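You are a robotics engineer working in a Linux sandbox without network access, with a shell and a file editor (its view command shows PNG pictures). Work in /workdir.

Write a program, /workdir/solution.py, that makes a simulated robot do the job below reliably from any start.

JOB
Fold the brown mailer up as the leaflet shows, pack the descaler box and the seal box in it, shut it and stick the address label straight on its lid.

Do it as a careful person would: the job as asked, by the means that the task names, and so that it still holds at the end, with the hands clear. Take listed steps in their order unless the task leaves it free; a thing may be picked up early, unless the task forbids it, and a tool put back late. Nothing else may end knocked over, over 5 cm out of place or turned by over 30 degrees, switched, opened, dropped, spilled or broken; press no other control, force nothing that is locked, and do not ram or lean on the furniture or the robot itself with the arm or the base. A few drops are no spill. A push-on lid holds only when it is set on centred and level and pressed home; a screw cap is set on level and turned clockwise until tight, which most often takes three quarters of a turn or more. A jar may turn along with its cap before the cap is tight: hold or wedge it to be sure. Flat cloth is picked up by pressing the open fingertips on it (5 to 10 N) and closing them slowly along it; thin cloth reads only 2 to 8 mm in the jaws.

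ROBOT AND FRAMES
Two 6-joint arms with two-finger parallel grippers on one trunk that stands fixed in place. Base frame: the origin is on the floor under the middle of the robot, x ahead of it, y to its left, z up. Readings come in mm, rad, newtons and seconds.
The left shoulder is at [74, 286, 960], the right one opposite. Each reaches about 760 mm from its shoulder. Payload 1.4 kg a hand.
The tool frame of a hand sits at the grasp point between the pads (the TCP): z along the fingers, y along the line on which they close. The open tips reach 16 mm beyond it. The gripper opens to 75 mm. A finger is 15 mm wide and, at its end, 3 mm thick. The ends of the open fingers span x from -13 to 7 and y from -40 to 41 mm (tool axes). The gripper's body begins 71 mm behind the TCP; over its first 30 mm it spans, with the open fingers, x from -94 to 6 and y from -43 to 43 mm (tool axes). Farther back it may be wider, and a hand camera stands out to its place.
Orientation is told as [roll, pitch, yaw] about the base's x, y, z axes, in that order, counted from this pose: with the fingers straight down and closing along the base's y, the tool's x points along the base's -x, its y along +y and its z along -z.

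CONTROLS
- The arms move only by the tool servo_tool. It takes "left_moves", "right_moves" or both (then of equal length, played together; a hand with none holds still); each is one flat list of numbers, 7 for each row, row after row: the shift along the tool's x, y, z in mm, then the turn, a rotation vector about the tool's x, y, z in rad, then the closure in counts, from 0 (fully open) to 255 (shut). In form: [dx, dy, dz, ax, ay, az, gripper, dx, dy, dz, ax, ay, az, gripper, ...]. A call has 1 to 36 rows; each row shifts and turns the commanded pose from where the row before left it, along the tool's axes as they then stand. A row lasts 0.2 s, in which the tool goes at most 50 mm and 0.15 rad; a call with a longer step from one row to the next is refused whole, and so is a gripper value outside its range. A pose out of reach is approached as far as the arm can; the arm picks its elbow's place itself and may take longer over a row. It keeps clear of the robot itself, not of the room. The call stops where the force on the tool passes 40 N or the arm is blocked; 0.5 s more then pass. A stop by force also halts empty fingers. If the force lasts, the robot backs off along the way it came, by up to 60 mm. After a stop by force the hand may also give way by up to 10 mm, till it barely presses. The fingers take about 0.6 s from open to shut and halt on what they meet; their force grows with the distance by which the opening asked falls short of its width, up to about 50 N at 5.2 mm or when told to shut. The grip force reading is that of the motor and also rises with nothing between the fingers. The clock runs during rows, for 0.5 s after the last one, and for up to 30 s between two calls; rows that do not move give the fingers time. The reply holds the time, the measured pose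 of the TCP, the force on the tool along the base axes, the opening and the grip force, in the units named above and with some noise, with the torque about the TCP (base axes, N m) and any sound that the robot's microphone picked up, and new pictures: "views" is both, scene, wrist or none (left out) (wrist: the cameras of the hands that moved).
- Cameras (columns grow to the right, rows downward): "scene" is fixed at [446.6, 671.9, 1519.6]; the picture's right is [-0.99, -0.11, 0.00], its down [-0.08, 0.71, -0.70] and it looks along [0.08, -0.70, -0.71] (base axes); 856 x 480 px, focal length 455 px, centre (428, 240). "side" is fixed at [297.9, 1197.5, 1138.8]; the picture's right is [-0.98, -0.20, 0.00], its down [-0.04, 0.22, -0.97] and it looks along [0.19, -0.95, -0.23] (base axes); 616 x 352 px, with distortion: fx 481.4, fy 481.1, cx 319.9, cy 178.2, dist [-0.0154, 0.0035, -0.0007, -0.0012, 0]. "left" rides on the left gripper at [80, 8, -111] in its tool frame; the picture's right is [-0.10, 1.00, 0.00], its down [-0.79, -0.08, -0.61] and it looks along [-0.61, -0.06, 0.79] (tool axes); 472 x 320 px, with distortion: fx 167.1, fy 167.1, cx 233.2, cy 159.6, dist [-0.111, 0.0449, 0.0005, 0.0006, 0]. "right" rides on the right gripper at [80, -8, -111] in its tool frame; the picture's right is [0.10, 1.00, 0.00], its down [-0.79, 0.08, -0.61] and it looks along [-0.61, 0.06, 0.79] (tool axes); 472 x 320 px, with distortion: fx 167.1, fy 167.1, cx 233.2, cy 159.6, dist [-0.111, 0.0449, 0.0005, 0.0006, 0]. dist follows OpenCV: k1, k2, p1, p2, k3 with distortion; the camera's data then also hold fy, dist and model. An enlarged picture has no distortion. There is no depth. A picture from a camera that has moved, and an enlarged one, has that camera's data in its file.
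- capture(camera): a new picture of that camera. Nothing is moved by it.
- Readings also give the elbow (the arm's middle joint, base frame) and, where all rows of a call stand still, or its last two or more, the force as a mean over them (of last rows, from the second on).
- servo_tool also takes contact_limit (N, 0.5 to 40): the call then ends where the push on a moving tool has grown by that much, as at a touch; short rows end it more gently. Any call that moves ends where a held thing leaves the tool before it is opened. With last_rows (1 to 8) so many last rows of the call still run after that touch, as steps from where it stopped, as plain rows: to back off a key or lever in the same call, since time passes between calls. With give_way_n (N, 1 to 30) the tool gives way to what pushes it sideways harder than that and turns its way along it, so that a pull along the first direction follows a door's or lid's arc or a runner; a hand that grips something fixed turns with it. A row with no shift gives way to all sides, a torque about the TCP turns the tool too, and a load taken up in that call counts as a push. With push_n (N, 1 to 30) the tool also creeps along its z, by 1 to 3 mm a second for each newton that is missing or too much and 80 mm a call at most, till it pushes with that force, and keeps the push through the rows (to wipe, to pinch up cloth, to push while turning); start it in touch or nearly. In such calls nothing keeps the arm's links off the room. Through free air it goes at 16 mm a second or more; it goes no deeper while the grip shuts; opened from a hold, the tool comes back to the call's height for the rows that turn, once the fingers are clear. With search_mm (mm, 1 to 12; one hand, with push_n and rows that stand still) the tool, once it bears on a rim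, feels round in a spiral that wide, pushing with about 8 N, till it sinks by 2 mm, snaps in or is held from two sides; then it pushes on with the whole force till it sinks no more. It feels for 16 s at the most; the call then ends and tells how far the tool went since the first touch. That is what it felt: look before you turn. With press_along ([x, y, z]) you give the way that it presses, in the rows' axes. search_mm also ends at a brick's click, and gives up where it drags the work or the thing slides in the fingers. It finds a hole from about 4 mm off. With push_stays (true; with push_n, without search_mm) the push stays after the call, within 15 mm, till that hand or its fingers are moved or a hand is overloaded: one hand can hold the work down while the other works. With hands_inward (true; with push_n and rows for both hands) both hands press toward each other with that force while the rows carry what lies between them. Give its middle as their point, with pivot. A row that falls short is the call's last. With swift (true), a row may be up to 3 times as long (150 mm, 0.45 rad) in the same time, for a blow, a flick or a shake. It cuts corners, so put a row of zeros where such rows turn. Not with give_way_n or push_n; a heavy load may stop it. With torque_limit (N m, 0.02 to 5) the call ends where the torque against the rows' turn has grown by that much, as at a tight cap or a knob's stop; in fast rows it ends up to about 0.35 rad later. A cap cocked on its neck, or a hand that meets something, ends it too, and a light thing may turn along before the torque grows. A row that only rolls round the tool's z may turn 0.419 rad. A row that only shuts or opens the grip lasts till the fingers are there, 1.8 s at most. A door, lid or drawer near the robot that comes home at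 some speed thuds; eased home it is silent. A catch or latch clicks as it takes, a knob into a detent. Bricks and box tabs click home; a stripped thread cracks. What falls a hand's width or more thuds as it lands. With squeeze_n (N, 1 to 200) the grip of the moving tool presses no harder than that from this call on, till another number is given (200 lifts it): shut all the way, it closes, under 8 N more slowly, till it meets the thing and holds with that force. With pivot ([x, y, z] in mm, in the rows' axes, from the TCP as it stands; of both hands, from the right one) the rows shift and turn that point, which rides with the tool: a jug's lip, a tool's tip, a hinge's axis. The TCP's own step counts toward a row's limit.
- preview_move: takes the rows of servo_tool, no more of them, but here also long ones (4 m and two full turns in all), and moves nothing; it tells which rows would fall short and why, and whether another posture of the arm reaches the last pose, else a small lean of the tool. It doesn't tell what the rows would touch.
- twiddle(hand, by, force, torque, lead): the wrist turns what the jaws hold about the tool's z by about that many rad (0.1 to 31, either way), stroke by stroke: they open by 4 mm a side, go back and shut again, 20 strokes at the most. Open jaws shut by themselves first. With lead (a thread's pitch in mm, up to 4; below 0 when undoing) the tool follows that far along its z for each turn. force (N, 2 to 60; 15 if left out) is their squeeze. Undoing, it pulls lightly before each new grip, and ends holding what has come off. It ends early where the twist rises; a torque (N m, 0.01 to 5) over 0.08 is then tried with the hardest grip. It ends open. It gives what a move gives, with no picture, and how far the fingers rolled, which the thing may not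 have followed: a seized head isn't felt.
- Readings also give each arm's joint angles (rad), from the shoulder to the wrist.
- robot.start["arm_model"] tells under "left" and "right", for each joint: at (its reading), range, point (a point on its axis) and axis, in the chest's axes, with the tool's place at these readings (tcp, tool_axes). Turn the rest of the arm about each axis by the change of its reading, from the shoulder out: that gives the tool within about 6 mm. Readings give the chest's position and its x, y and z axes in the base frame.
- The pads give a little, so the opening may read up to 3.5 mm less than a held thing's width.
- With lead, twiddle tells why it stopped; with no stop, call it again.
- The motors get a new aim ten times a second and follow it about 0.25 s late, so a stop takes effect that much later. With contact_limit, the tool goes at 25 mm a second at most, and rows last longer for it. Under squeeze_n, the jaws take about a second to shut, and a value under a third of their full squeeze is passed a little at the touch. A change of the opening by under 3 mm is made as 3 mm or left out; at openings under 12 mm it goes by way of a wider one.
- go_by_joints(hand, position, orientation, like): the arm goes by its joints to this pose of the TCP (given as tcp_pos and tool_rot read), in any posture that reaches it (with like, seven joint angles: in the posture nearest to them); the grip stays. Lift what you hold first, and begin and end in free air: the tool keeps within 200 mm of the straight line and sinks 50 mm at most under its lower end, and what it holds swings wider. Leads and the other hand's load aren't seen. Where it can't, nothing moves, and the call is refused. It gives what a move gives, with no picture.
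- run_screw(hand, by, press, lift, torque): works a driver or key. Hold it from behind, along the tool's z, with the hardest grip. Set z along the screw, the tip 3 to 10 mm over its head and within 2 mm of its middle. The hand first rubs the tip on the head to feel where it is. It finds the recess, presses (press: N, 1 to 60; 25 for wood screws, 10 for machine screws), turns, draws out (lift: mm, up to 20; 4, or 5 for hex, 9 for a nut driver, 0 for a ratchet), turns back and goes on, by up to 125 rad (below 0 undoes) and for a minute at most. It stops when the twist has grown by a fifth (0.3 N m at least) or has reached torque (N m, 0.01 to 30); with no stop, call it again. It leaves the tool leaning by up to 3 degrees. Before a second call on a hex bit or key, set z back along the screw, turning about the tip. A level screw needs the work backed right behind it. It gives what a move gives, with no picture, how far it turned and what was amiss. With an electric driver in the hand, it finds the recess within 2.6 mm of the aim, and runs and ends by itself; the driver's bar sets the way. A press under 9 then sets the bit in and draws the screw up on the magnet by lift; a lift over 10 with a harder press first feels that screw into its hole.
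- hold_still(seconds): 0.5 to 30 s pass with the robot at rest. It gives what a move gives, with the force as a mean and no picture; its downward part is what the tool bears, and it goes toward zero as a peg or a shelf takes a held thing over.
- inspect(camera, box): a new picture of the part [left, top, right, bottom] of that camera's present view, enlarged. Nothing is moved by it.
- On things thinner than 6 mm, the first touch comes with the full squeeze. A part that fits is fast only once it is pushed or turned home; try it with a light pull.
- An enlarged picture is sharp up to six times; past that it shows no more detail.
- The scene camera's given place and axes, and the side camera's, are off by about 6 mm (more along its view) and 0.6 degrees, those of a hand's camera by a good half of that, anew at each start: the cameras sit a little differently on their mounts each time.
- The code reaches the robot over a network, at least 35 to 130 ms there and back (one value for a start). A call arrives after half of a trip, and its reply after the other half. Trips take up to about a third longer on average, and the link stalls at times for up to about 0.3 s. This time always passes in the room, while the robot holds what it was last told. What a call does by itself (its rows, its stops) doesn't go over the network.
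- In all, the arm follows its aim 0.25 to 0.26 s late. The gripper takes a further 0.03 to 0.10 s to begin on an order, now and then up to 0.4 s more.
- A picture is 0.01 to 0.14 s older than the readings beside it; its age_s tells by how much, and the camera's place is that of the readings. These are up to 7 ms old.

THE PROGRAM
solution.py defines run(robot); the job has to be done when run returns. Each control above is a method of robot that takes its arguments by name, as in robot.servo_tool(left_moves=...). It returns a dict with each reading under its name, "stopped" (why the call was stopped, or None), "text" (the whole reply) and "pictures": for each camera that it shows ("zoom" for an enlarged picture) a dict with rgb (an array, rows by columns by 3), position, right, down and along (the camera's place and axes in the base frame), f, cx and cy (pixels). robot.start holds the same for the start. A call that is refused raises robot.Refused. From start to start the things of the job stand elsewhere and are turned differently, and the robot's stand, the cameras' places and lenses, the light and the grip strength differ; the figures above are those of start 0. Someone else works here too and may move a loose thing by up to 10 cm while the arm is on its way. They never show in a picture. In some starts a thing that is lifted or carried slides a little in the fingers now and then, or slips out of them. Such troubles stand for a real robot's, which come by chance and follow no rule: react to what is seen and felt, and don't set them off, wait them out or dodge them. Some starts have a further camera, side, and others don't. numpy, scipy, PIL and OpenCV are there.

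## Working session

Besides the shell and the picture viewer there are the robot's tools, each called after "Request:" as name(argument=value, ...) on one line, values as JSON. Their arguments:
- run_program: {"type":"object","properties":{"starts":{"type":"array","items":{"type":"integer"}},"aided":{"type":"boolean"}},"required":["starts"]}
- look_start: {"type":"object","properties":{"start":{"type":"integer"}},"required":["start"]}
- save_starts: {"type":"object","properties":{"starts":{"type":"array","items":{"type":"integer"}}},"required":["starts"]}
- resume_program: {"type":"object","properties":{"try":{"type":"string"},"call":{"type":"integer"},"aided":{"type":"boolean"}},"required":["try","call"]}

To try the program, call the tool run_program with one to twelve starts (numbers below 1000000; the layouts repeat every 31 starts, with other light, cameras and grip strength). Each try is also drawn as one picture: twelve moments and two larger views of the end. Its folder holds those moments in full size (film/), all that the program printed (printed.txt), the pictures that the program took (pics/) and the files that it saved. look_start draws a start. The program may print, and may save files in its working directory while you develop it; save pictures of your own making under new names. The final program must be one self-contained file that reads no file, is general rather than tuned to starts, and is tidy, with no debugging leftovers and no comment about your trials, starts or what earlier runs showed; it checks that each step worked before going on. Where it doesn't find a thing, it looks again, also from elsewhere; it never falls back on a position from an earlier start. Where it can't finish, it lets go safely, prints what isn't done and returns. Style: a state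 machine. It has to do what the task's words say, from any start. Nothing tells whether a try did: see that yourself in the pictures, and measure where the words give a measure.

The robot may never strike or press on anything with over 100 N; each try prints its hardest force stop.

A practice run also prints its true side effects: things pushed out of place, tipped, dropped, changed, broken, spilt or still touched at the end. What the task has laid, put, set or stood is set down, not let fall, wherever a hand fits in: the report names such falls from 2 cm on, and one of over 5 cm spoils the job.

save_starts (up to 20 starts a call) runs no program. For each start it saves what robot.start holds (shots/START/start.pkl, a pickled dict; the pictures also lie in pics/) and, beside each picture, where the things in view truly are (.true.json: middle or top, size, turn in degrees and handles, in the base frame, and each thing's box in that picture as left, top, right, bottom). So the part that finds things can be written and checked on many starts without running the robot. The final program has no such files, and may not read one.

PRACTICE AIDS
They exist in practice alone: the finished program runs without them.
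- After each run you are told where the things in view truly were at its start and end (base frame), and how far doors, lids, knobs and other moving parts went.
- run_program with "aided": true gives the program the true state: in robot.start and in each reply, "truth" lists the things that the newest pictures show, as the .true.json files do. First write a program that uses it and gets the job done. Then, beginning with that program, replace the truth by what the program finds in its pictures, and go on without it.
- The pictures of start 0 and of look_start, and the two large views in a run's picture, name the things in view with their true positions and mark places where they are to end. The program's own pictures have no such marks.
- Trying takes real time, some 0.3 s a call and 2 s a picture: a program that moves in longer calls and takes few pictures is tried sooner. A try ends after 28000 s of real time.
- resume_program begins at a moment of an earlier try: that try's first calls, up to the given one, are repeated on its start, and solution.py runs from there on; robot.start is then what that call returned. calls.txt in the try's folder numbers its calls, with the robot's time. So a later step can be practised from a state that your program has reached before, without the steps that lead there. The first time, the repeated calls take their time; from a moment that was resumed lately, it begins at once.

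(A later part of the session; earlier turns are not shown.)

```bash
cd /workdir && sed -n 195,212p runs/115_start64/calls.txt | cut -c1-250; cat t3.py; python3 t3.py 115_start64 left 193 210 | cut -c1-220; ls runs/115_start64/ runs/115_start64/pics | head -80
```

```text
195 344.1 s servo_tool
196 345.3 s servo_tool
197 345.4 s inspect
198 345.5 s capture
199 345.6 s capture
200 350.2 s servo_tool
201 352.6 s servo_tool
202 353.7 s servo_tool
203 354.6 s servo_tool
204 355.6 s servo_tool
205 357.0 s servo_tool
206 357.8 s go_by_joints
207 358.5 s go_by_joints
208 359.3 s servo_tool
209 360.3 s servo_tool
210 362.3 s servo_tool
211 364.8 s servo_tool
212 366.8 s servo_tool
import sys,pickle; sys.path.insert(0,'/workdir/src')
from dev import *
np.set_printoptions(precision=3,suppress=True,linewidth=200)
run,h0,a,b=sys.argv[1],sys.argv[2],int(sys.argv[3]),int(sys.argv[4])
for n,h,aim,j,w in pickle.load(open(f'runs/{run}/wrench.pkl','rb')):
    if h==h0 and a<=n<=b: print(n,'lag',aim-j,'q',j,'p',arm_points(h,j)[0].round(),'off',(arm_points(h,aim)[0]-arm_points(h,j)[0]).round(),w[:3].round(1),(w[3:]/1000).round(2))
193 lag [ 0.003 -0.004  0.001 -0.019  0.007  0.003] q [-0.05  -0.267  2.198  0.62   1.869 -0.104] p [358. 330. 966.] off [4. 2. 3.] [ 0.7 -0.2 -0.3] [-0.03  0.11  0.05]
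194 lag [ 0.009  0.003 -0.    -0.011 -0.     0.003] q [-0.018  0.025  1.973  0.707  1.833 -0.084] p [396. 334. 945.] off [ 2.  3. -0.] [-2.3  0.4  0.2] [ 0.02 -0.01 -0.04]
195 lag [ 0.007 -0.001 -0.001  0.001  0.002  0.   ] q [-0.015  0.029  1.974  0.695  1.83  -0.081] p [398. 334. 944.] off [-0.  3.  0.] [-0.2  0.1  0.3] [-0.01  0.02 -0.01]
199 lag [-0.007 -0.002 -0.001  0.005  0.007 -0.009] q [-0.043  0.024  1.705  0.976  1.843 -0.112] p [ 400.  326. 1013.] off [-1. -2.  1.] [-0.6 -0.1 -1.3] [-0.03  0.   -0.01]
200 lag [-0.005  0.001  0.009 -0.004 -0.003 -0.011] q [-0.074  0.614  1.218  1.342  1.657 -0.23 ] p [434. 277. 931.] off [-2. -3. -2.] [-1.2  0.3 -0.3] [ 0.    0.   -0.01]
201 lag [ 0.008  0.021  0.013 -0.016 -0.004 -0.004] q [ 0.026  0.774  1.598  0.783  1.661 -0.124] p [432. 319. 775.] off [ -5.   2. -10.] [ 0.1 -0.2  1.9] [ 0.03  0.07 -0.01]
202 lag [ 0.011  0.043  0.029 -0.031 -0.004 -0.001] q [ 0.032  0.775  1.595  0.779  1.655 -0.132] p [433. 320. 775.] off [-12.   3. -21.] [ 0.3 -1.1  2. ] [ 0.01  0.08 -0.04]
203 lag [ 0.004  0.024  0.014 -0.012  0.002  0.001] q [ 0.03   0.771  1.598  0.778  1.655 -0.129] p [433. 320. 776.] off [ -7.   2. -11.] [ 2.5 -0.2  0.6] [0.04 0.09 0.02]
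204 lag [ 0.003  0.042  0.02  -0.024  0.001  0.002] q [ 0.031  0.773  1.598  0.765  1.654 -0.131] p [436. 320. 774.] off [-10.   1. -19.] [-0.6 -0.5  2.3] [-0.01  0.08 -0.03]
205 lag [0. 0. 0. 0. 0. 0.] q [ 0.022  0.804  1.591  0.712  1.642 -0.133] p [446. 314. 762.] off [0. 0. 0.] [ 0.  -0.3 -0.7] [0.02 0.05 0.03]
206 lag [ 0.     0.005  0.004 -0.004 -0.001  0.001] q [ 0.021  0.799  1.587  0.716  1.643 -0.135] p [447. 314. 765.] off [-2.  0. -3.] [ 1.1 -0.2  0.5] [ 0.02 -0.01 -0.01]
207 lag [ 0.001  0.005  0.004 -0.004 -0.001  0.002] q [ 0.021  0.799  1.587  0.716  1.643 -0.135] p [447. 314. 765.] off [-2.  0. -3.] [ 0.4 -1.2 -0.6] [0.02 0.06 0.02]
208 lag [ 0.001  0.005  0.004 -0.004 -0.001  0.002] q [ 0.021  0.799  1.587  0.716  1.643 -0.135] p [447. 314. 765.] off [-2.  0. -3.] [0.5 0.4 0.1] [0.   0.01 0.  ]
209 lag [ 0.011  0.08   0.045 -0.032 -0.004 -0.001] q [ 0.022  0.809  1.606  0.681  1.64  -0.135] p [446. 314. 757.] off [-28.   3. -37.] [1.8 0.4 7.8] [-0.03  0.04  0.  ]
210 lag [ 0.012  0.081  0.043 -0.031 -0.004 -0.003] q [ 0.022  0.808  1.608  0.68   1.64  -0.133] p [446. 314. 757.] off [-28.   3. -37.] [ 2.2 -0.5 12.1] [-0.01  0.05  0.  ]
runs/115_start64/:
calls.txt
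cp_calibrating.pkl
cp_checking.pkl
cp_fetching.pkl
cp_folding_flap.pkl
cp_folding_flap2.pkl
cp_folding_left_ears.pkl
cp_folding_left_wing.pkl
cp_folding_left_wing2.pkl
cp_folding_right_ears.pkl
cp_folding_right_wing.pkl
cp_folding_right_wing2.pkl
cp_packing.pkl
cp_packing2.pkl
cp_packing3.pkl
cp_packing4.pkl
cp_packing5.pkl
cp_peeling_label.pkl
cp_placing.pkl
cp_placing2.pkl
cp_placing3.pkl
cp_placing4.pkl
cp_placing_for_lid.pkl
cp_placing_for_packing.pkl
cp_placing_for_wings.pkl
cp_pressing_label.pkl
cp_pressing_lid.pkl
cp_raising_back.pkl
cp_raising_back2.pkl
cp_raising_front.pkl
cp_raising_front2.pkl
cp_raising_front3.pkl
cp_raising_front4.pkl
cp_raising_front5.pkl
cp_raising_left_side.pkl
cp_raising_left_side2.pkl
cp_raising_right_side.pkl
cp_raising_right_side2.pkl
cp_rolling_left_side.pkl
cp_rolling_right_side.pkl
cp_shutting.pkl
cp_shutting2.pkl
cp_shutting3.pkl
cp_shutting4.pkl
cp_sticking_label.pkl
cp_surveying.pkl
film
film.png
log.pkl
log.txt
look_0094.pkl
look_0116.pkl
look_0130.pkl
look_0147.pkl
look_0181.pkl
look_0199.pkl
look_0216.pkl
look_0252.pkl
look_0266.pkl
look_0271.pkl
look_0273.pkl
look_0293.pkl
look_0306.pkl
look_0316.pkl
look_0321.pkl
look_0323.pkl
look_0343.pkl
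look_0363.pkl
look_0381.pkl
look_0397.pkl
look_0432.pkl
look_0465.pkl
look_0523.pkl
look_0544.pkl
look_0571.pkl
look_0596.pkl
look_0637.pkl
look_0657.pkl
look_0689.pkl
```

```bash
cd /workdir && cat src/skills.py
```

```text
from seeing import *

# ---------------------------------------------------------------- what both hands know how to do

CREASE_MOMENT = 0.9  # N mm for each mm of a crease's length
LEAFLET_FOOT = vec(660, -10)  # the leaflet's easel takes up the table beyond this corner
U, V = X, Y
OTHER = {"left": "right", "right": "left"}
DETOURS = sorted((vec(aside, -lift, fold, lift - fold, 0, 0) for aside in (0, 0.3, 0.6) for lift in (0, 0.15, 0.3, 0.5, 0.75)
                  for fold in (0, 0.35, -0.3)), key=np.linalg.norm)


def leaning(along_u, along_v, flat_side):
    """Axes of a hand whose fingers point down and by so many degrees along u and v."""
    return tool_axes(vec(np.tan(np.radians(along_u)), np.tan(np.radians(along_v)), -1), flat_side)


def touching(point, axes, direction, gap=0.0, force=0.0, finger=None):
    """The goal in which the foremost part of the fingertips, or of the one on that side, meets a point and pushes."""
    sides = (-1, 1) if finger is None else (np.sign(axes[:, 1] @ finger),)
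    corners = np.array([(x, s * (gap / 2 + y), TIP[2]) for x in (-7, 7) for s in sides for y in (0, 3)])
    lead = corners @ axes.T @ direction
    weights = np.exp(lead - lead.max())
    return Goal(point, axes, gap, weights @ corners / weights.sum(), force * direction)


class Skills:
    def __init__(self, robot):
        self.hands = Hands(robot)
        self.eyes = Eyes(self.hands)
        self.mailer, self.held, self.at_work, self.calibrated = None, None, (), False
        self.parking = {side: min((vec(-SIGN[side] * heading, 0.0, 1.65, 1.35, np.pi / 2, 0) for heading in (0.8, 1.2, 1.6, 2.0)),
                                  key=lambda joints: self.eyes.share_hidden(arm_spheres(side, joints, OPEN))) for side in SIGN}

    def clearance(self, side, joints, gap, things):
        """The least distance of an arm from the robot, the table, the things on the board and the spheres given."""
        spheres = self.hands[side].spheres(joints, gap)
        beside_board = np.hypot(np.maximum(spheres[:, 1] - 30, 0), np.maximum(spheres[:, 2] - TABLE - 90, 0))
        return min(gap_to_trunk(spheres), gap_between(spheres, things),
                   (np.minimum(spheres[:, 2] - TABLE, beside_board) - spheres[:, 3]).min())

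    def in_the_way(self, side):
        return np.vstack([self.hands[OTHER[side]].spheres()] + ([self.mailer.spheres()] if self.mailer else []))

    def room(self, side, goals, blocks=(), things=None, slack=0.0):
        """The least room of an arm in any of the goals: to the robot, table, blocks and spheres,
        and, with some slack if given, to its own limits, at 100 mm a radian."""
        arm, least = self.hands[side], np.inf
        for goal in goals:
            joints = arm.joints_for(goal)
            miss = np.linalg.norm(arm.goal_at(joints).position - goal.position)
            least = min(least, 100 * min(joint_room(joints) - 0.06, np.sin(joints[4]) - 0.15) - miss + slack)
            if least < -12:
                break
            spheres = arm.spheres(joints, goal.gap)
            thick = spheres[spheres[:, 3] > 11]
            before_leaflet = np.maximum(LEAFLET_FOOT[0] + (thick[:, 2] - TABLE) / 2 - thick[:, 0], LEAFLET_FOOT[1] - thick[:, 1])
            least = min(least, gap_to_trunk(spheres) - 10, (np.minimum(thick[:, 2] - TABLE, before_leaflet) - thick[:, 3]).min(),
                        np.inf if things is None else gap_between(spheres, things) - 10,
                        *(block.gaps(thick).min() for block in blocks))
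        return least

    def lookout(self, side, target, distance, unlike=None, facing=Z):
        """Takes a hand to where its camera sees a point past the other arm, best from above or from where it faces,
        if told so from another side than before, and gives that view; where it cannot get, the scene camera has to do."""
        ray, things, choices = about(Y, -12) @ Z, self.in_the_way(side), []
        other = self.hands[OTHER[side]]
        other = arm_spheres(other.side, other.joints, other.gap)
        for slant, bearing in [(0, 0)] + [(slant, bearing) for slant in (15, 30, 45) for bearing in range(0, 360, 45)]:
            tilt = about(vec(*polar(bearing), 0), slant)
            sight = np.linspace((*target, 40), (*target + distance * tilt[:, 2], 0), 12)
            novelty = 0 if unlike is None else min(30, angle_between(tilt[:, 2], unlike - target))
            worth = novelty / 2 - angle_between(tilt[:, 2], facing) / 3 + min(0, gap_between(sight, other)) / 2
            for heading in range(0, 360, 30):
                axes = tilt @ tool_axes(-Z, vec(*polar(heading), 0)) @ about(Y, 12)
                goal = Goal(target - distance * axes @ ray, axes, OPEN, CAMERA_PLACE[side])
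                room = self.room(side, [goal])
                if room > 5:
                    room = min(room, self.clearance(side, self.hands[side].joints_for(goal), OPEN, things) - 15)
                choices.append((min(room, 25) + worth - 100 * (room < 5), goal))
        merit, goal = max(choices, key=lambda choice: choice[0])
        if merit < -50:
            self.park(side)
            return self.eyes.scene_view(target, distance)
        self.swing(side, goal.held_at(TIP))
        self.hands.wait()
        return self.eyes.hand_view(side)

    def route(self, side, start, end, gap):
        """The joint angles on the least detour that keeps an arm clear between two postures, after the room that it has to spare."""
        travel = np.linalg.norm(np.diff([arm_points(side, q)[0] for q in np.linspace(start, end, 7)], axis=0), axis=1).sum()
        fineness = 1 + int(travel / 300)
        things, share, best = self.in_the_way(side), np.linspace(0, 1, 12 * fineness + 1), (-np.inf, None)
        first, last = (self.clearance(side, joints, gap, things) for joints in (start, end))
        wanted = np.minimum(20, np.minimum(first + 60 * share, last + 60 * (1 - share)) - 3)
        for detour in DETOURS:
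            path = start + np.outer(share, end - start) + np.outer(np.sin(np.pi * share), detour * [-SIGN[side], 1, 1, 1, 1, 1])
            path[1:-1] = np.clip(path[1:-1], JOINT_LOW + 0.08, JOINT_HIGH - 0.08)
            spare, step = np.inf, fineness * (2 if abs(end - start).max() < 0.9 else 1)
            for joints, room in zip(path, wanted):
                if spare > best[0]:
                    spare = min(spare, self.clearance(side, joints, gap, things) - room)
            best = max(best, (spare, list(path[step::step])), key=lambda pair: pair[0])
            if spare >= 0:
                break
        return best

    def swing(self, side, goal):
        """Takes a hand through free air by its joints; where no way is clear, by way of a place high above either end or of its place of rest."""
        arm, gap = self.hands[side], max(self.hands[side].gap, goal.gap)
        if arm.adrift:
            self.hands.anchor(side)
        start, end = arm.joints_for(arm.goal), arm.joints_for(goal)
        spare, path = self.route(side, start, end, gap)
        above = [there.shifted(rise * Z) for there in (arm.goal, goal) for rise in (90, 180)]
        for between in [self.parking[side]] + [arm.joints_for(there) for there in above if self.room(side, [there]) > 0]:
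            if spare < -3:
                legs = self.route(side, start, between, gap), self.route(side, between, end, gap)
                if min(legs[0][0], legs[1][0]) > spare + 3:
                    spare, path = min(legs[0][0], legs[1][0]), legs[0][1] + legs[1][1]
        self.note(f"swing {side} spare {spare:.0f} {len(path)}" * int(spare < 0))
        arm.trim = np.zeros(6)
        self.hands.move(speed=240, turn=42, **{side: [arm.goal_at(joints, gap=goal.gap) for joints in path[:-1]] + [goal]})

    def park(self, *sides):
        for side in sides:
            if not self.parked(side):
                self.swing(side, self.hands[side].goal_at(self.parking[side], gap=0 if self.hands[side].loaded else OPEN))

    def parked(self, side):
        return abs(self.hands[side].joints - self.parking[side]).max() < 0.2

    def look(self, doubts=(), drift=8.0, least=0.2):
        """Measures where the mailer lies, and the creases in doubt, with every camera that may see it."""
        views = [self.eyes.scene_view(self.mailer.place(0, 30, 0), 300)] + [self.eyes.hand_view(side) for side in SIGN if not self.parked(side)]
        mailer, share = fit_thing(views, self.mailer, dict(doubts), drift)
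        self.note_look(views, mailer, share, doubts)
        if share < least:
            raise Trouble("the mailer does not look as it should")
        self.mailer = mailer
        if self.held:
            self.note_hold(*self.held[:2])

    def lies_at(self, spot, within):
        return np.linalg.norm(self.mailer.place.origin - spot.origin) < within

    def note_hold(self, side, spot):
        """Notes where a spot of the floor, and the mailer's heading, lie in the hand that holds it."""
        position, axes = self.hands[side].pose()
        self.held = side, spot, (self.mailer.place(spot) - position) @ axes, self.mailer.place.axes[:, 0] @ axes

    def follow(self):
        """Takes the mailer's place from the hand that holds it."""
        side, spot, point, heading = self.held
        position, axes = self.hands[side].pose()
        yaw = self.mailer.place.yaw + wrap(np.degrees(np.arctan2(*(axes @ heading)[1::-1])) - self.mailer.place.yaw)
        self.mailer.place = Frame(*(position + axes @ point - about(Z, yaw) @ spot)[:2], yaw)

    def pin(self, side, point, axes, force=14.0, way=None):
        """Presses the fingertips down on a point; they come from above and behind, or the way given."""
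        hands, goal = self.hands, touching(point, axes, -Z, force=force)
        free = goal.but(force=(0, 0, 0))
        self.swing(side, free.shifted(90 * unit(Z - axes[:, 2]) if way is None else way))
        hands.move(speed=100, **{side: free.shifted(6 * Z)})
        hands.settle(side, within=2)
        hands.move(speed=25, **{side: goal.but(force=-1.5 * Z)})
        self.bear_down(side, goal)

    def bear_down(self, side, goal):
        """Presses with a hand that is in touch; where its arm counts as blocked by that, a little softer or harder."""
        for share in (1, 0.85, 1.15, 0.7):
            self.hands.move(speed=80, **{side: goal.but(force=share * goal.force)})
            if self.hands[side].goal.force.any():
                break

    def drag(self, side, target):
        """Draws the mailer along with the hand that pins it."""
        arm, place = self.hands[side], self.mailer.place
        pinned = arm.goal.shifted(target - place.origin)
        self.hands.move(speed=80, **{side: [arm.goal.but(force=-6 * Z), pinned.but(force=2.6 * unit(target - place.origin) - 6 * Z)]})
        self.hands.settle(side, pressed=[Z], within=2)
        self.hands.move(**{side: pinned})
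        self.mailer.place = Frame(*target[:2], place.yaw)

    def lift_off(self, side, way=None):
        """Takes the strain off an arm, sideways first, and draws the hand back."""
        arm = self.hands[side]
        free = Goal(*arm.pose(), arm.goal.gap, np.zeros(3)).held_at(arm.goal.at)
        way = 90 * unit(Z - free.axes[:, 2]) if way is None else way
        arm.trim = np.zeros(6)
        self.hands.move(speed=100, **{side: [free.but(force=Z * min(0, arm.goal.force[2]))] * 2 + [free, free.shifted(way)]})

    def let_go(self, side, gap=36, way=None):
        """Takes the strain off an arm, opens its fingers and draws it back: the way given, or else up and away."""
        arm = self.hands[side]
        free = Goal(*arm.pose(), arm.goal.gap, np.zeros(3))
        other = self.hands[OTHER[side]].spheres()
        least = min(20, gap_between(arm.spheres(), other))

        def clear(way):
            return all(arm.reaches(goal) and gap_between(arm.spheres(arm.joints_for(goal)), other) > least - 3
                       for goal in (free.shifted(way / 3), free.shifted(way)))

        if way is None:
            ways = [78 * unit(Z - free.axes[:, 2]), -70 * free.axes[:, 2], 70 * Z, 60 * unit(SHOULDER[side] + 300 * Z - free.point)]
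            way = next(filter(clear, ways), 0 * Z)
        arm.trim, arm.holding = np.zeros(6), arm.loaded
        self.hands.move(speed=80, **{side: free})
        self.hands.move(dwell=2, **{side: free.but(gap=gap)})
        self.hands.move(**{side: free.shifted(way, gap=gap)})

    def release(self):
        """The hand that holds the mailer lets it go."""
        held, self.held = self.held, None
        if held:
            self.let_go(held[0])

    def clear_hands(self):
        """Both hands let go of the mailer and go to rest; what one carries, it keeps."""
        for side, arm in self.hands.arms.items():
            if not self.parked(side) and not (self.held and self.held[0] == side):
                self.let_go(side, 0 if arm.loaded else min(OPEN, arm.gap + 24))
        self.release()
        self.park("left", "right")

    def scoop(self, side, panel, edge, axes, degrees, push, gap=OPEN, follow=1.0, curl=0.0):
        """Lifts a panel off the table: the pad of one open finger presses against its edge and rises with it."""
        hands, place = self.hands, self.mailer.place
        _, hinge, outward, _ = PANELS[panel]
        hinge = place(*(vec(*edge) - outward[:2] * ((vec(*edge) - hinge) @ outward[:2])), CARD / 2)
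        outward = place.axes @ outward
        lowest = touching(hinge, axes, -Z, gap).at
        at = vec(lowest[0], np.sign(axes[:, 1] @ outward) * gap / 2, TIP[2])
        goal = Goal(place(*edge, max(0, (axes @ (at - lowest))[2])), axes, gap, at)
        beside = goal.shifted(7 * outward)
        self.swing(side, beside.shifted(60 * unit(Z - axes[:, 2])))
        hands.move(speed=100, **{side: beside.shifted(8 * Z)})
        hands.settle(side, within=1.5)
        hands.move(speed=40, **{side: [beside.but(force=-3 * Z), goal.but(force=-3 * Z - push * outward)]})
        self.show("on edge", side)
        lift, crease = CREASE_MOMENT * crease_length(panel) / np.linalg.norm(goal.point - hinge), np.cross(outward, Z)
        path = []
        for angle in np.linspace(0, degrees, 7)[1:]:
            turn = about(crease, angle)
            point = hinge + turn @ (goal.point - hinge) * (1 - curl * (angle / degrees) ** 2)
            force = turn @ ((1 + lift * min(1, angle / 15)) * Z - push * outward)
            path.append(goal.but(point=point, axes=about(crease, follow * angle) @ axes, force=force))
        hands.move(speed=200, turn=42, **{side: path})
        self.show("scooped", side)
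        eased = hands[side].goal.but(force=(0, 0, 0))
        hands.move(speed=60, **{side: [eased, eased.shifted(turn @ (25 * outward + 10 * Z))]})

    def pushing(self, panel, spot, axes, angle, gap=0.0, off=0.0, finger=None):
        """The goal in which the fingertips hold a panel at an angle by a spot on its underside, or stand off from it."""
        _, hinge, outward, _ = PANELS[panel]
        turn, shift = Mailer(self.mailer.place, {**self.mailer.angles, panel: angle}).poses()[panel]
        force = 0.0 if off else CREASE_MOMENT * crease_length(panel) / ((vec(*spot) - hinge) @ outward[:2])
        return touching(turn @ vec(*spot, -off) + shift, axes, turn[:, 2], gap, force, finger)

    def calibration_goals(self, side, count):
        """Postures, as unlike each other as can be, from which the hand's camera sees the blank."""
        arm, place, choices = self.hands[side], self.mailer.place, []
        dice = np.random.default_rng(0)
        for _ in range(100000):
            if len(choices) == 150:
                break
            point = place(dice.uniform(-170, 130), dice.uniform(-170, 200), dice.uniform(45, 130))
            axes = rotation(vec(dice.uniform(-0.9, 0.9), dice.uniform(-0.8, 0.3), 0)) @ about(Z, dice.uniform(-150, 150)) @ tool_axes(-Z, -X)
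            goal = Goal(point, axes, OPEN)
            eye, look = goal.position + axes @ CAMERA_PLACE[side], axes @ CAMERA_AXES[side][:, 2]
            if look[2] > -0.55 or np.linalg.norm(eye + look * (TABLE - eye[2]) / look[2] - place(0, 50, 0)) > 150:
                continue
            joints = arm.joints_for(goal)
            spheres = arm_spheres(side, joints, OPEN)
            floor = TABLE + np.where(spheres[:, 1] < 90, 115, 35)
            if joint_room(joints) > 0.15 and gap_to_trunk(spheres) > 30 and (spheres[:, 2] - spheres[:, 3] > floor).all():
                choices.append((joints, goal))
        weight = vec(2, 1.5, 1, 1, 1.3, 0.5)
        chosen = [min(choices, key=lambda choice: abs(choice[0][4] - np.pi / 2) + abs(choice[0][5]) - 2 * joint_room(choice[0]))]
        while len(chosen) < count:
            chosen.append(max(choices, key=lambda choice: min(np.linalg.norm((choice[0] - c[0]) * weight) for c in chosen)))
        return [chosen[0][1]] + [goal for _, goal in sorted(chosen[1:], key=lambda choice: choice[0][5])]

    def calibrate(self):
        """Measures the arms' and the cameras' errors against the flat blank."""
        hands, eyes = self.hands, self.eyes
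        eyes.scene_error = np.zeros(6), eyes.scene.position
        for side in SIGN:
            hands[side].errors = np.zeros_like(hands[side].errors)
        scene = eyes.scene_view(self.mailer.place(0, 70, 0), 330)
        in_scene, _ = find_blank(scene.camera)
        place, sightings, mounts = in_scene, [], {}
        self.mailer = Mailer(place)
        for side in SIGN:
            arm, shots = hands[side], []
            goals = self.calibration_goals(side, 11)
            for goal in goals:
                self.swing(side, goal)
                hands.wait()
                camera = eyes.picture(side)
                shots.append((camera, joints_of_picture(arm, camera)))
            self.park(side)
            brightest = shots[0][0].placed(np.zeros(3), np.eye(3))
            brightest.image = np.percentile([camera.image for camera, _ in shots], 75, axis=0)
            mounts[side] = fit_mount(side, brightest)
            if mounts[side] is None:
                raise Trouble(f"the {side} hand's fingers were not seen")
            hidden = hand_mask(in_hand(brightest, side, mounts[side]), OPEN)
            for camera, joints in shots:
                pivot = arm.pose_at(joints, arm.errors)[0]
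                found = locate_camera(true_camera(arm, camera, joints, arm.errors), place, hidden, pivot)
                if found:
                    seen = found[0].placed(place.local(found[0].position), place.axes.T @ found[0].axes)
                    sightings.append((side, joints, place.local(pivot), seen, found[1]))
                    place, misses = fit_arms(hands, sightings, mounts, place)
            if sum(sighting[0] == side for sighting in sightings) < 7 or np.median(misses) > 2.5:
                raise Trouble(f"the {side} arm could not be measured against the blank")
        pivot, (after, _) = in_scene.origin, find_blank(eyes.scene_view(in_scene(0, 70, 0), 330).camera)
        if np.linalg.norm(after.origin - pivot) > 6 or abs(after.yaw - in_scene.yaw) > 2:
            raise Trouble("the mailer was moved while the arms were measured")
        rough = np.r_[place.origin - pivot, 0, 0, np.radians(place.yaw - in_scene.yaw)]
        points, ways = blank_outline()
        moved = scene.camera.moved(rough, pivot)
        fit = fit_camera(moved, moved.warmth(), place(points), ways @ place.axes.T, place.origin,
                         vec(3, 3, 10, 0.012, 0.012, 0.005), (6, 4, 3, 2), scene.hidden | moved.dark(2))
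        true, given = moved.moved(fit[0], place.origin), eyes.scene
        eyes.scene_error = np.r_[true.position - given.position, rotation_vector(true.axes @ scene.camera.axes.T @ rotation(eyes.scene_error[0][3:]))], given.position
        self.mailer, self.calibrated = Mailer(place), True
```

```bash
cd /workdir && cat src/arms.py
```

```text
from geometry import *

# ---------------------------------------------------------------- the arms

SHOULDER = {"left": vec(60, 300, 960), "right": vec(60, -300, 960)}
UPPER_ARM, FOREARM, WRIST, HAND, HAND_OFFSET, ELBOW_BEND = 264.0, 252.3, 74.0, 166.5, 43.3, 0.2402
JOINT_LOW = vec(-2.583, -1.536, 0.49, -1.536, 0.035, -2.059)
JOINT_HIGH = vec(2.583, 2.059, 3.054, 1.536, 3.107, 2.059)
SERVO_GIVE = 1e-3 / vec(80, 80, 80, 10, 10, 10)  # rad per N mm, seen in the readings
LINK_GIVE = 1e-3 * np.radians([0.05, 0.03, 0.02, 0.55, 0.8, 0.6])  # rad per N mm, not seen in them
JOINT_PLAY = np.radians([0.12, 0.03, 0, 0, 0.03, 0.05])
MOST_STRAIN = 0.15  # rad; a joint that stays much farther than this behind its aim counts as blocked
MOST_LIFT = 42.0  # mm; so does a lightly loaded hand that ends much farther than this from its aim
BLOCKED = 4.5  # N, more than the joints' friction explains
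OPEN = 75.0
TIP = vec(0, 0, 16)


def arm_points(side, q):
    """Tool position and axes, and the shoulder, elbow and two wrist points, at these joint angles."""
    out = vec(np.cos(q[0]), np.sin(q[0]), 0)
    across = vec(-out[1], out[0], 0)

    def link(angle):
        return np.sin(angle) * out + np.cos(angle) * Z

    pitch = q[1] + q[2] + q[3]
    shoulder = SHOULDER[side] + 20 * out
    elbow = shoulder + UPPER_ARM * link(q[1])
    wrist = elbow + FOREARM * link(q[1] + q[2] - ELBOW_BEND)
    knuckle = wrist + WRIST * link(pitch)
    z = link(pitch) * np.sin(q[4]) - across * np.cos(q[4])
    y0 = link(pitch) * np.cos(q[4]) + across * np.sin(q[4])
    x0 = link(pitch + np.pi / 2)
    x, y = x0 * np.cos(q[5]) + y0 * np.sin(q[5]), y0 * np.cos(q[5]) - x0 * np.sin(q[5])
    return knuckle + HAND * z + HAND_OFFSET * x, np.array([x, y, z]).T, (shoulder, elbow, wrist, knuckle)


def arm_joints(side, position, axes, straightest=0.0):
    """Joint angles that put the tool there; for a pose too far away the elbow is as straight as is allowed."""
    x, z = axes[:, 0], axes[:, 2]
    knuckle = position - HAND * z - HAND_OFFSET * x - SHOULDER[side]
    heading = np.arctan2(knuckle[1], knuckle[0])
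    out = vec(np.cos(heading), np.sin(heading), 0)
    across = vec(-out[1], out[0], 0)
    pitch = np.arctan2(z @ out, z[2]) % (2 * np.pi)
    swing = np.arccos(np.clip(-z @ across, -1, 1))
    r, h = knuckle @ out - 20 - WRIST * np.sin(pitch), knuckle[2] - WRIST * np.cos(pitch)
    elbow = np.arccos(np.clip((r * r + h * h - UPPER_ARM**2 - FOREARM**2) / (2 * UPPER_ARM * FOREARM), -1, np.cos(straightest)))
    lift = np.arctan2(r, h) - np.arctan2(FOREARM * np.sin(elbow), UPPER_ARM + FOREARM * np.cos(elbow))
    x0 = np.cos(pitch) * out - np.sin(pitch) * Z
    y0 = (np.sin(pitch) * out + np.cos(pitch) * Z) * np.cos(swing) + across * np.sin(swing)
    return vec(heading, lift, elbow + ELBOW_BEND, pitch - lift - elbow - ELBOW_BEND, swing, np.arctan2(x @ y0, x @ x0))


def joint_room(q):
    return min((q - JOINT_LOW).min(), (JOINT_HIGH - q).min())


def jacobian(side, q, at):
    """Motion (shift over turn) of a point of the tool for each joint."""
    position, axes, (shoulder, elbow, wrist, knuckle) = arm_points(side, q)
    across = vec(-np.sin(q[0]), np.cos(q[0]), 0)
    spin = np.array([Z, across, across, across, np.cross(knuckle - wrist, across) / WRIST, axes[:, 2]])
    levers = position + axes @ at - np.array([SHOULDER[side], shoulder, elbow, wrist, knuckle, knuckle])
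    return np.vstack([np.cross(spin, levers).T, spin.T])


def sag(side, q):
    """How far the hand's weight bends the wrist."""
    return LINK_GIVE * vec(0, 0, 0, 1, 1, 0) * jacobian(side, q, vec(-30, 0, -120))[2] * -8.8


def arm_spheres(side, q, gap):
    """Rows of x, y, z, radius that cover an arm."""
    position, axes, (shoulder, elbow, wrist, knuckle) = arm_points(side, q)
    back = np.cross(knuckle - wrist, vec(-np.sin(q[0]), np.cos(q[0]), 0)) / WRIST
    rods = [(shoulder, elbow, 42, 7), (elbow, wrist, 40, 8), (wrist, knuckle, 34, 3),
            (knuckle + 25 * back, knuckle + 60 * back, 32, 2), (wrist + 25 * back, wrist + 55 * back, 28, 2)]
    hand = [((-43, 0, -180), (-43, 0, -100), 30, 4), ((0, 0, -118), (70, 0, -118), 12, 4), ((87, 0, -118),) * 2 + (22, 1)]
    hand += [((-82, y, -78), (-8, y, -78), 17, 4) for y in (-28, 0, 28)]
    for s in (-1, 1):
        y = s * gap / 2
        hand += [((-88, y + s * 13, -58), (-6, y + s * 13, -58), 15, 5), ((-50, y + s * 9, -40), (-4, y + s * 9, -36), 12, 3),
                 ((-22, y + s * 6, -16), (-2, y + s * 6, -16), 10, 2), ((-6, y + s * 3, -2), (0, y + s, 10), 8, 2)]
    rods += [(position + axes @ a, position + axes @ b, r, n) for a, b, r, n in hand]
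    return np.vstack([np.c_[np.linspace(a, b, n), np.full(n, r)] for a, b, r, n in rods])


def gap_between(a, b):
    return (np.linalg.norm(a[:, None, :3] - b[None, :, :3], axis=2) - a[:, None, 3] - b[None, :, 3]).min()


def gap_to_trunk(spheres):
    s = spheres[5:]
    return (np.hypot(np.maximum(s[:, 0] - 178, 0), np.maximum(abs(s[:, 2] - 850) - 50, 0)) - s[:, 3]).min()


class Goal:
    """Where a point of the tool is to be, how the tool is turned, its opening, and the force it exerts there."""

    def __init__(self, point, axes, gap=0.0, at=TIP, force=(0, 0, 0)):
        self.point, self.axes, self.gap = np.array(point, float), axes, float(gap)
        self.at, self.force = np.array(at, float), np.array(force, float)

    @property
    def position(self):
        return self.point - self.axes @ self.at

    def but(self, **changes):
        return Goal(**{**vars(self), **changes})

    def shifted(self, shift, **changes):
        return self.but(point=self.point + shift, **changes)

    def held_at(self, at):
        return self.but(point=self.position + self.axes @ at, at=at)

    def turned(self, centre, turn, **changes):
        return self.but(point=centre + turn @ (self.point - centre), axes=turn @ self.axes).but(**changes)

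    def carried(self, start, end, **changes):
        """This goal, moved along with a thing from one frame to another."""
        return self.but(point=end(start.local(self.point)), axes=end.axes @ start.axes.T @ self.axes, **changes)

    def toward(self, other, t):
        start = self.held_at(other.at)
        return other.but(point=start.point + t * (other.point - start.point), force=start.force + t * (other.force - start.force),
                         axes=start.axes @ rotation(t * rotation_vector(start.axes.T @ other.axes)))


class Arm:
    """One arm: its readings, its present aim, and how its true pose differs from the read one."""

    holding, adrift, load = False, False, np.zeros((0, 4))

    def __init__(self, side, reply):
        self.side = side
        self.errors = np.zeros(17)  # joint zeros, shift and tilt of the shoulder, shift and turn of the camera
        self.read(reply)
        self.resync()

    @property
    def loaded(self):
        return self.holding and len(self.load) > 0

    def unload(self):
        self.holding, self.load = False, Arm.load

    def read(self, reply):
        axes = Rotation.from_euler("xyz", reply[self.side + "_tool_rot"]).as_matrix() * [-1, 1, -1]
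        self.joints = arm_joints(self.side, vec(*reply[self.side + "_tcp_pos"]), axes)
        self.gap, self.posture = reply[self.side + "_finger_gap"], list(reply[self.side + "_joint angles"])
        self.wrench = np.r_[reply[self.side + "_contact_force"], 1000 * vec(*reply[self.side + "_ft_torque"])]

    def resync(self):
        """Takes the aim from the readings: it lies as far beyond the joints as it must to make the force that is read."""
        force = -self.wrench[:3] * (np.linalg.norm(self.wrench[:3]) > BLOCKED)
        self.aim, self.trim = self.joints + SERVO_GIVE * (force @ jacobian(self.side, self.joints, np.zeros(3))[:3]), np.zeros(6)
        self.goal = Goal(*self.pose(), gap=getattr(self, "goal", self).gap, at=np.zeros(3))

    def bent(self, joints):
        strain = self.aim - joints
        return joints + sag(self.side, joints) - strain * LINK_GIVE / SERVO_GIVE - JOINT_PLAY * np.tanh(strain / 0.003)

    def pose_at(self, bent, errors):
        position, axes, _ = arm_points(self.side, bent + errors[:6])
        tilt, base = rotation([*errors[9:11], 0]), SHOULDER[self.side]
        return base + errors[6:9] + tilt @ (position - base), tilt @ axes

    def pose(self):
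        return self.pose_at(self.bent(self.joints), self.errors)

    def point(self, at=TIP):
        position, axes = self.pose()
        return position + axes @ at

    def joints_for(self, goal):
        tilt, base = rotation([*self.errors[9:11], 0]), SHOULDER[self.side]
        q = arm_joints(self.side, base + (goal.position - base - self.errors[6:9]) @ tilt, tilt.T @ goal.axes, 0.29) - self.errors[:6]
        return q - sag(self.side, q)

    def aim_for(self, goal):
        q = self.joints_for(goal)
        torques = goal.force @ jacobian(self.side, q, goal.at)[:3]
        strain = abs(SERVO_GIVE * torques + self.trim).max()
        aim = q + ((SERVO_GIVE + LINK_GIVE) * torques + self.trim) * MOST_STRAIN / max(strain, MOST_STRAIN)
        return np.clip(aim, JOINT_LOW + 0.01, JOINT_HIGH - 0.01)

    def strain(self, goal):
        """How far the aim for a goal lies from where the hand is."""
        return np.linalg.norm(arm_points(self.side, self.aim_for(goal))[0] - arm_points(self.side, self.joints)[0])

    def goal_at(self, joints, **rest):
        return Goal(*self.pose_at(joints + sag(self.side, joints), self.errors), at=np.zeros(3), **rest)

    def reaches(self, goal):
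        """Whether the arm comes at least near to a goal."""
        joints = self.joints_for(goal)
        return joint_room(joints) > -0.15 and np.linalg.norm(self.goal_at(joints).position - goal.position) < 20

    def spheres(self, joints=None, gap=None):
        """Spheres that cover the arm and its load, as it stands or at other joint angles."""
        joints = (self.joints if joints is None else joints) + self.errors[:6]
        spheres = arm_spheres(self.side, joints, self.gap if gap is None else gap)
        if self.loaded:
            position, axes, _ = arm_points(self.side, joints)
            spheres = np.vstack([spheres, np.c_[position + self.load[:, :3] @ axes.T, self.load[:, 3]]])
        return spheres + [*self.errors[6:9], 0]

    def push(self):
        """The force that the tool exerts, reckoned from how far the joints stay behind their aim."""
        weight = 1 / vec(1, 1.5, 1.5, 0.25, 0.15, 0.15)
        lever = jacobian(self.side, self.joints, self.goal.at)[:3].T
        return np.linalg.lstsq(lever * weight[:, None], (self.aim - self.joints) / SERVO_GIVE * weight, rcond=None)[0]

    def miss(self, pressed=()):
        """Shift and turn from the true pose to the goal, without the shift along the directions pressed."""
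        position, axes = self.pose()
        shift = self.goal.point - position - axes @ self.goal.at
        for direction in pressed:
            shift -= unit(direction) * (shift @ unit(direction))
        return np.r_[shift, rotation_vector(self.goal.axes @ axes.T)]

    def correct(self, pressed=(), gain=1.0):
        weight = vec(1, 1, 1, 150, 150, 150)
        motion = jacobian(self.side, self.joints, self.goal.at) * weight[:, None]
        change = np.linalg.solve(motion.T @ motion + 25.0**2 * np.eye(6), motion.T @ (weight * self.miss(pressed)))
        limit = vec(0.04, 0.04, 0.05, 0.15, 0.15, 0.1)
        self.trim = np.clip(self.trim + gain * change, -limit, limit)


class Hands:
    """Moves both arms, in true coordinates."""

    def __init__(self, robot):
        self.robot, self.heard = robot, ""
        self.arms = {side: Arm(side, robot.start) for side in SHOULDER}

    def __getitem__(self, side):
        return self.arms[side]

    def take(self, reply):
        for arm in self.arms.values():
            arm.read(reply)
        self.heard += reply.get("heard") or ""
        return reply

    def anchor(self, side):
        """Commands the pose that an arm is in, so that its aim is known exactly again; if that is refused, the aim is estimated."""
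        arm = self[side]
        arm.resync()
        joints, (position, axes, _) = arm.joints, arm_points(side, arm.joints)
        try:
            reply = self.robot.go_by_joints(hand=side, position=position.tolist(), like=arm.posture,
                                            orientation=Rotation.from_matrix(axes * [-1, 1, -1]).as_euler("xyz").tolist())
            arm.aim, arm.adrift = joints, bool(self.take(reply)["stopped"])
        except self.robot.Refused:
            arm.adrift = True

    def move(self, speed=150.0, turn=35.0, dwell=0, options=None, **paths):
        """Each hand named goes straight from goal to goal; speed in mm and turn in degrees a second."""
        paths = {side: path if isinstance(path, list) else [path] for side, path in paths.items()}
        steps = {side: [] for side in paths}
        last = {side: self[side].goal for side in paths}
        for k in range(max(map(len, paths.values()))):
            goals = {side: path[min(k, len(path) - 1)] for side, path in paths.items()}
            seconds = 0.01
            for side, goal in goals.items():
                a, b = (arm_points(side, self[side].aim_for(g)) for g in (last[side], goal))
                seconds = max(seconds, np.linalg.norm(a[0] - b[0]) / speed,
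                              np.degrees(np.linalg.norm(rotation_vector(a[1].T @ b[1]))) / turn)
            count = int(np.ceil(seconds / 0.2))
            for side, goal in goals.items():
                steps[side] += [last[side].toward(goal, (i + 1) / count) for i in range(count)]
            last = goals
        self.play({side: goals + goals[-1:] * dwell for side, goals in steps.items()}, options or {})

    def rows_for(self, steps):
        """The rows that take the hands through their goals: for each hand, the row itself and the aim and goal at its end."""
        rows, aims = [], {side: self[side].aim for side in steps}
        for index, goals in enumerate(dict(zip(steps, row)) for row in zip(*steps.values())):
            targets, legs = {side: self[side].aim_for(goal) for side, goal in goals.items()}, {}
            for side in steps:
                if not self[side].reaches(goals[side]):
                    raise Trouble(f"the {side} hand cannot reach {goals[side].point.round()}")
                (p0, r0, _), (p1, r1, _) = arm_points(side, aims[side]), arm_points(side, targets[side])
                legs[side] = (p1 - p0) @ r0, rotation_vector(r0.T @ r1)
            count = int(max(max(np.linalg.norm(shift) / 49, np.linalg.norm(turn) / 0.148) for shift, turn in legs.values())) + 1
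            for i in range(count):
                rows.append({side: ([*(shift @ rotation(turn * i / count) / count), *(turn / count),
                                     round(255 * (1 - np.clip(goals[side].gap / OPEN, 0, 1)))],
                                    aims[side] + (targets[side] - aims[side]) * (i + 1) / count, goals[side])
                             for side, (shift, turn) in legs.items()} | {"step": index, "whole": i == count - 1})
            aims = targets
        return rows

    def play(self, steps, options, retries=1):
        """Sends the rows. Where a call is cut short, the hands take up their aims again and go on from there, once."""
        rows = self.rows_for(steps)
        while rows:
            size = max(i for i, row in enumerate(rows[:36]) if row["whole"]) + 1
            batch, rows = rows[:size], rows[size:]
            moves = {side + "_moves": [float(v) for row in batch for v in row[side][0]] for side in steps}
            reply = self.take(self.robot.servo_tool(views="none", **moves, **options))
            for side in steps:
                _, self[side].aim, self[side].goal = batch[-1][side]
            cut = reply["stopped"] or next((reply[key] for key in reply if "out of reach" in key), None)
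            if cut:
                idle = {side: (arm.goal, arm.trim) for side, arm in self.arms.items() if side not in steps and reply["stopped"]}
                for side in [*steps, *idle]:
                    self.anchor(side)
                for side, (goal, self[side].trim) in idle.items():
                    self.move(speed=80, **{side: goal})
                near = all(np.linalg.norm(self[side].point(goals[-1].at) - goals[-1].point) < 12 for side, goals in steps.items())
                lost = [side for side in steps if "left the tool" in cut and side in cut.split(":")[0] and self[side].holding]
                for side in lost:
                    self[side].unload()
                if lost or not (retries or near):
                    raise Trouble(f"a move was cut short: {cut}")
                if retries:
                    row = re.search(r"row (\d+)", cut)
                    step = batch[min(int(row[1]), size) - 1 if row else -1]["step"]
                    self.play({side: goals[step:] for side, goals in steps.items()}, options, retries - 1)
                return

    def settle(self, side, pressed=(), within=0.7, tries=4):
        """Corrects the aim until the hand is at its goal, other than along the directions it presses."""
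        arm = self[side]
        for _ in range(tries):
            miss, trim = arm.miss(pressed), arm.trim
            if np.linalg.norm(miss[:3]) < within and np.linalg.norm(miss[3:]) < 0.02:
                break
            arm.correct(pressed)
            self.move(dwell=1, **{side: arm.goal})
            if (arm.push() - arm.goal.force) @ unit(miss[:3]) > BLOCKED:
                arm.trim = trim
                self.move(**{side: arm.goal})
                break

    def track(self, side, goals, pressed=(), speed=60.0):
        """Follows the goals one by one, correcting the aim on the way."""
        for goal in goals:
            self.move(speed=speed, **{side: goal})
            self[side].correct(pressed(goal) if callable(pressed) else pressed, gain=0.6)

    def press(self, dwell=1, **forces):
        """Each hand named exerts a force from where it now is."""
        for side in forces:
            self[side].trim = np.zeros(6)
        self.move(speed=80, dwell=dwell, **{side: self[side].goal.but(point=self[side].point(self[side].goal.at), force=force) for side, force in forces.items()})

    def wait(self, seconds=0.5):
        self.take(self.robot.hold_still(seconds=seconds))
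```

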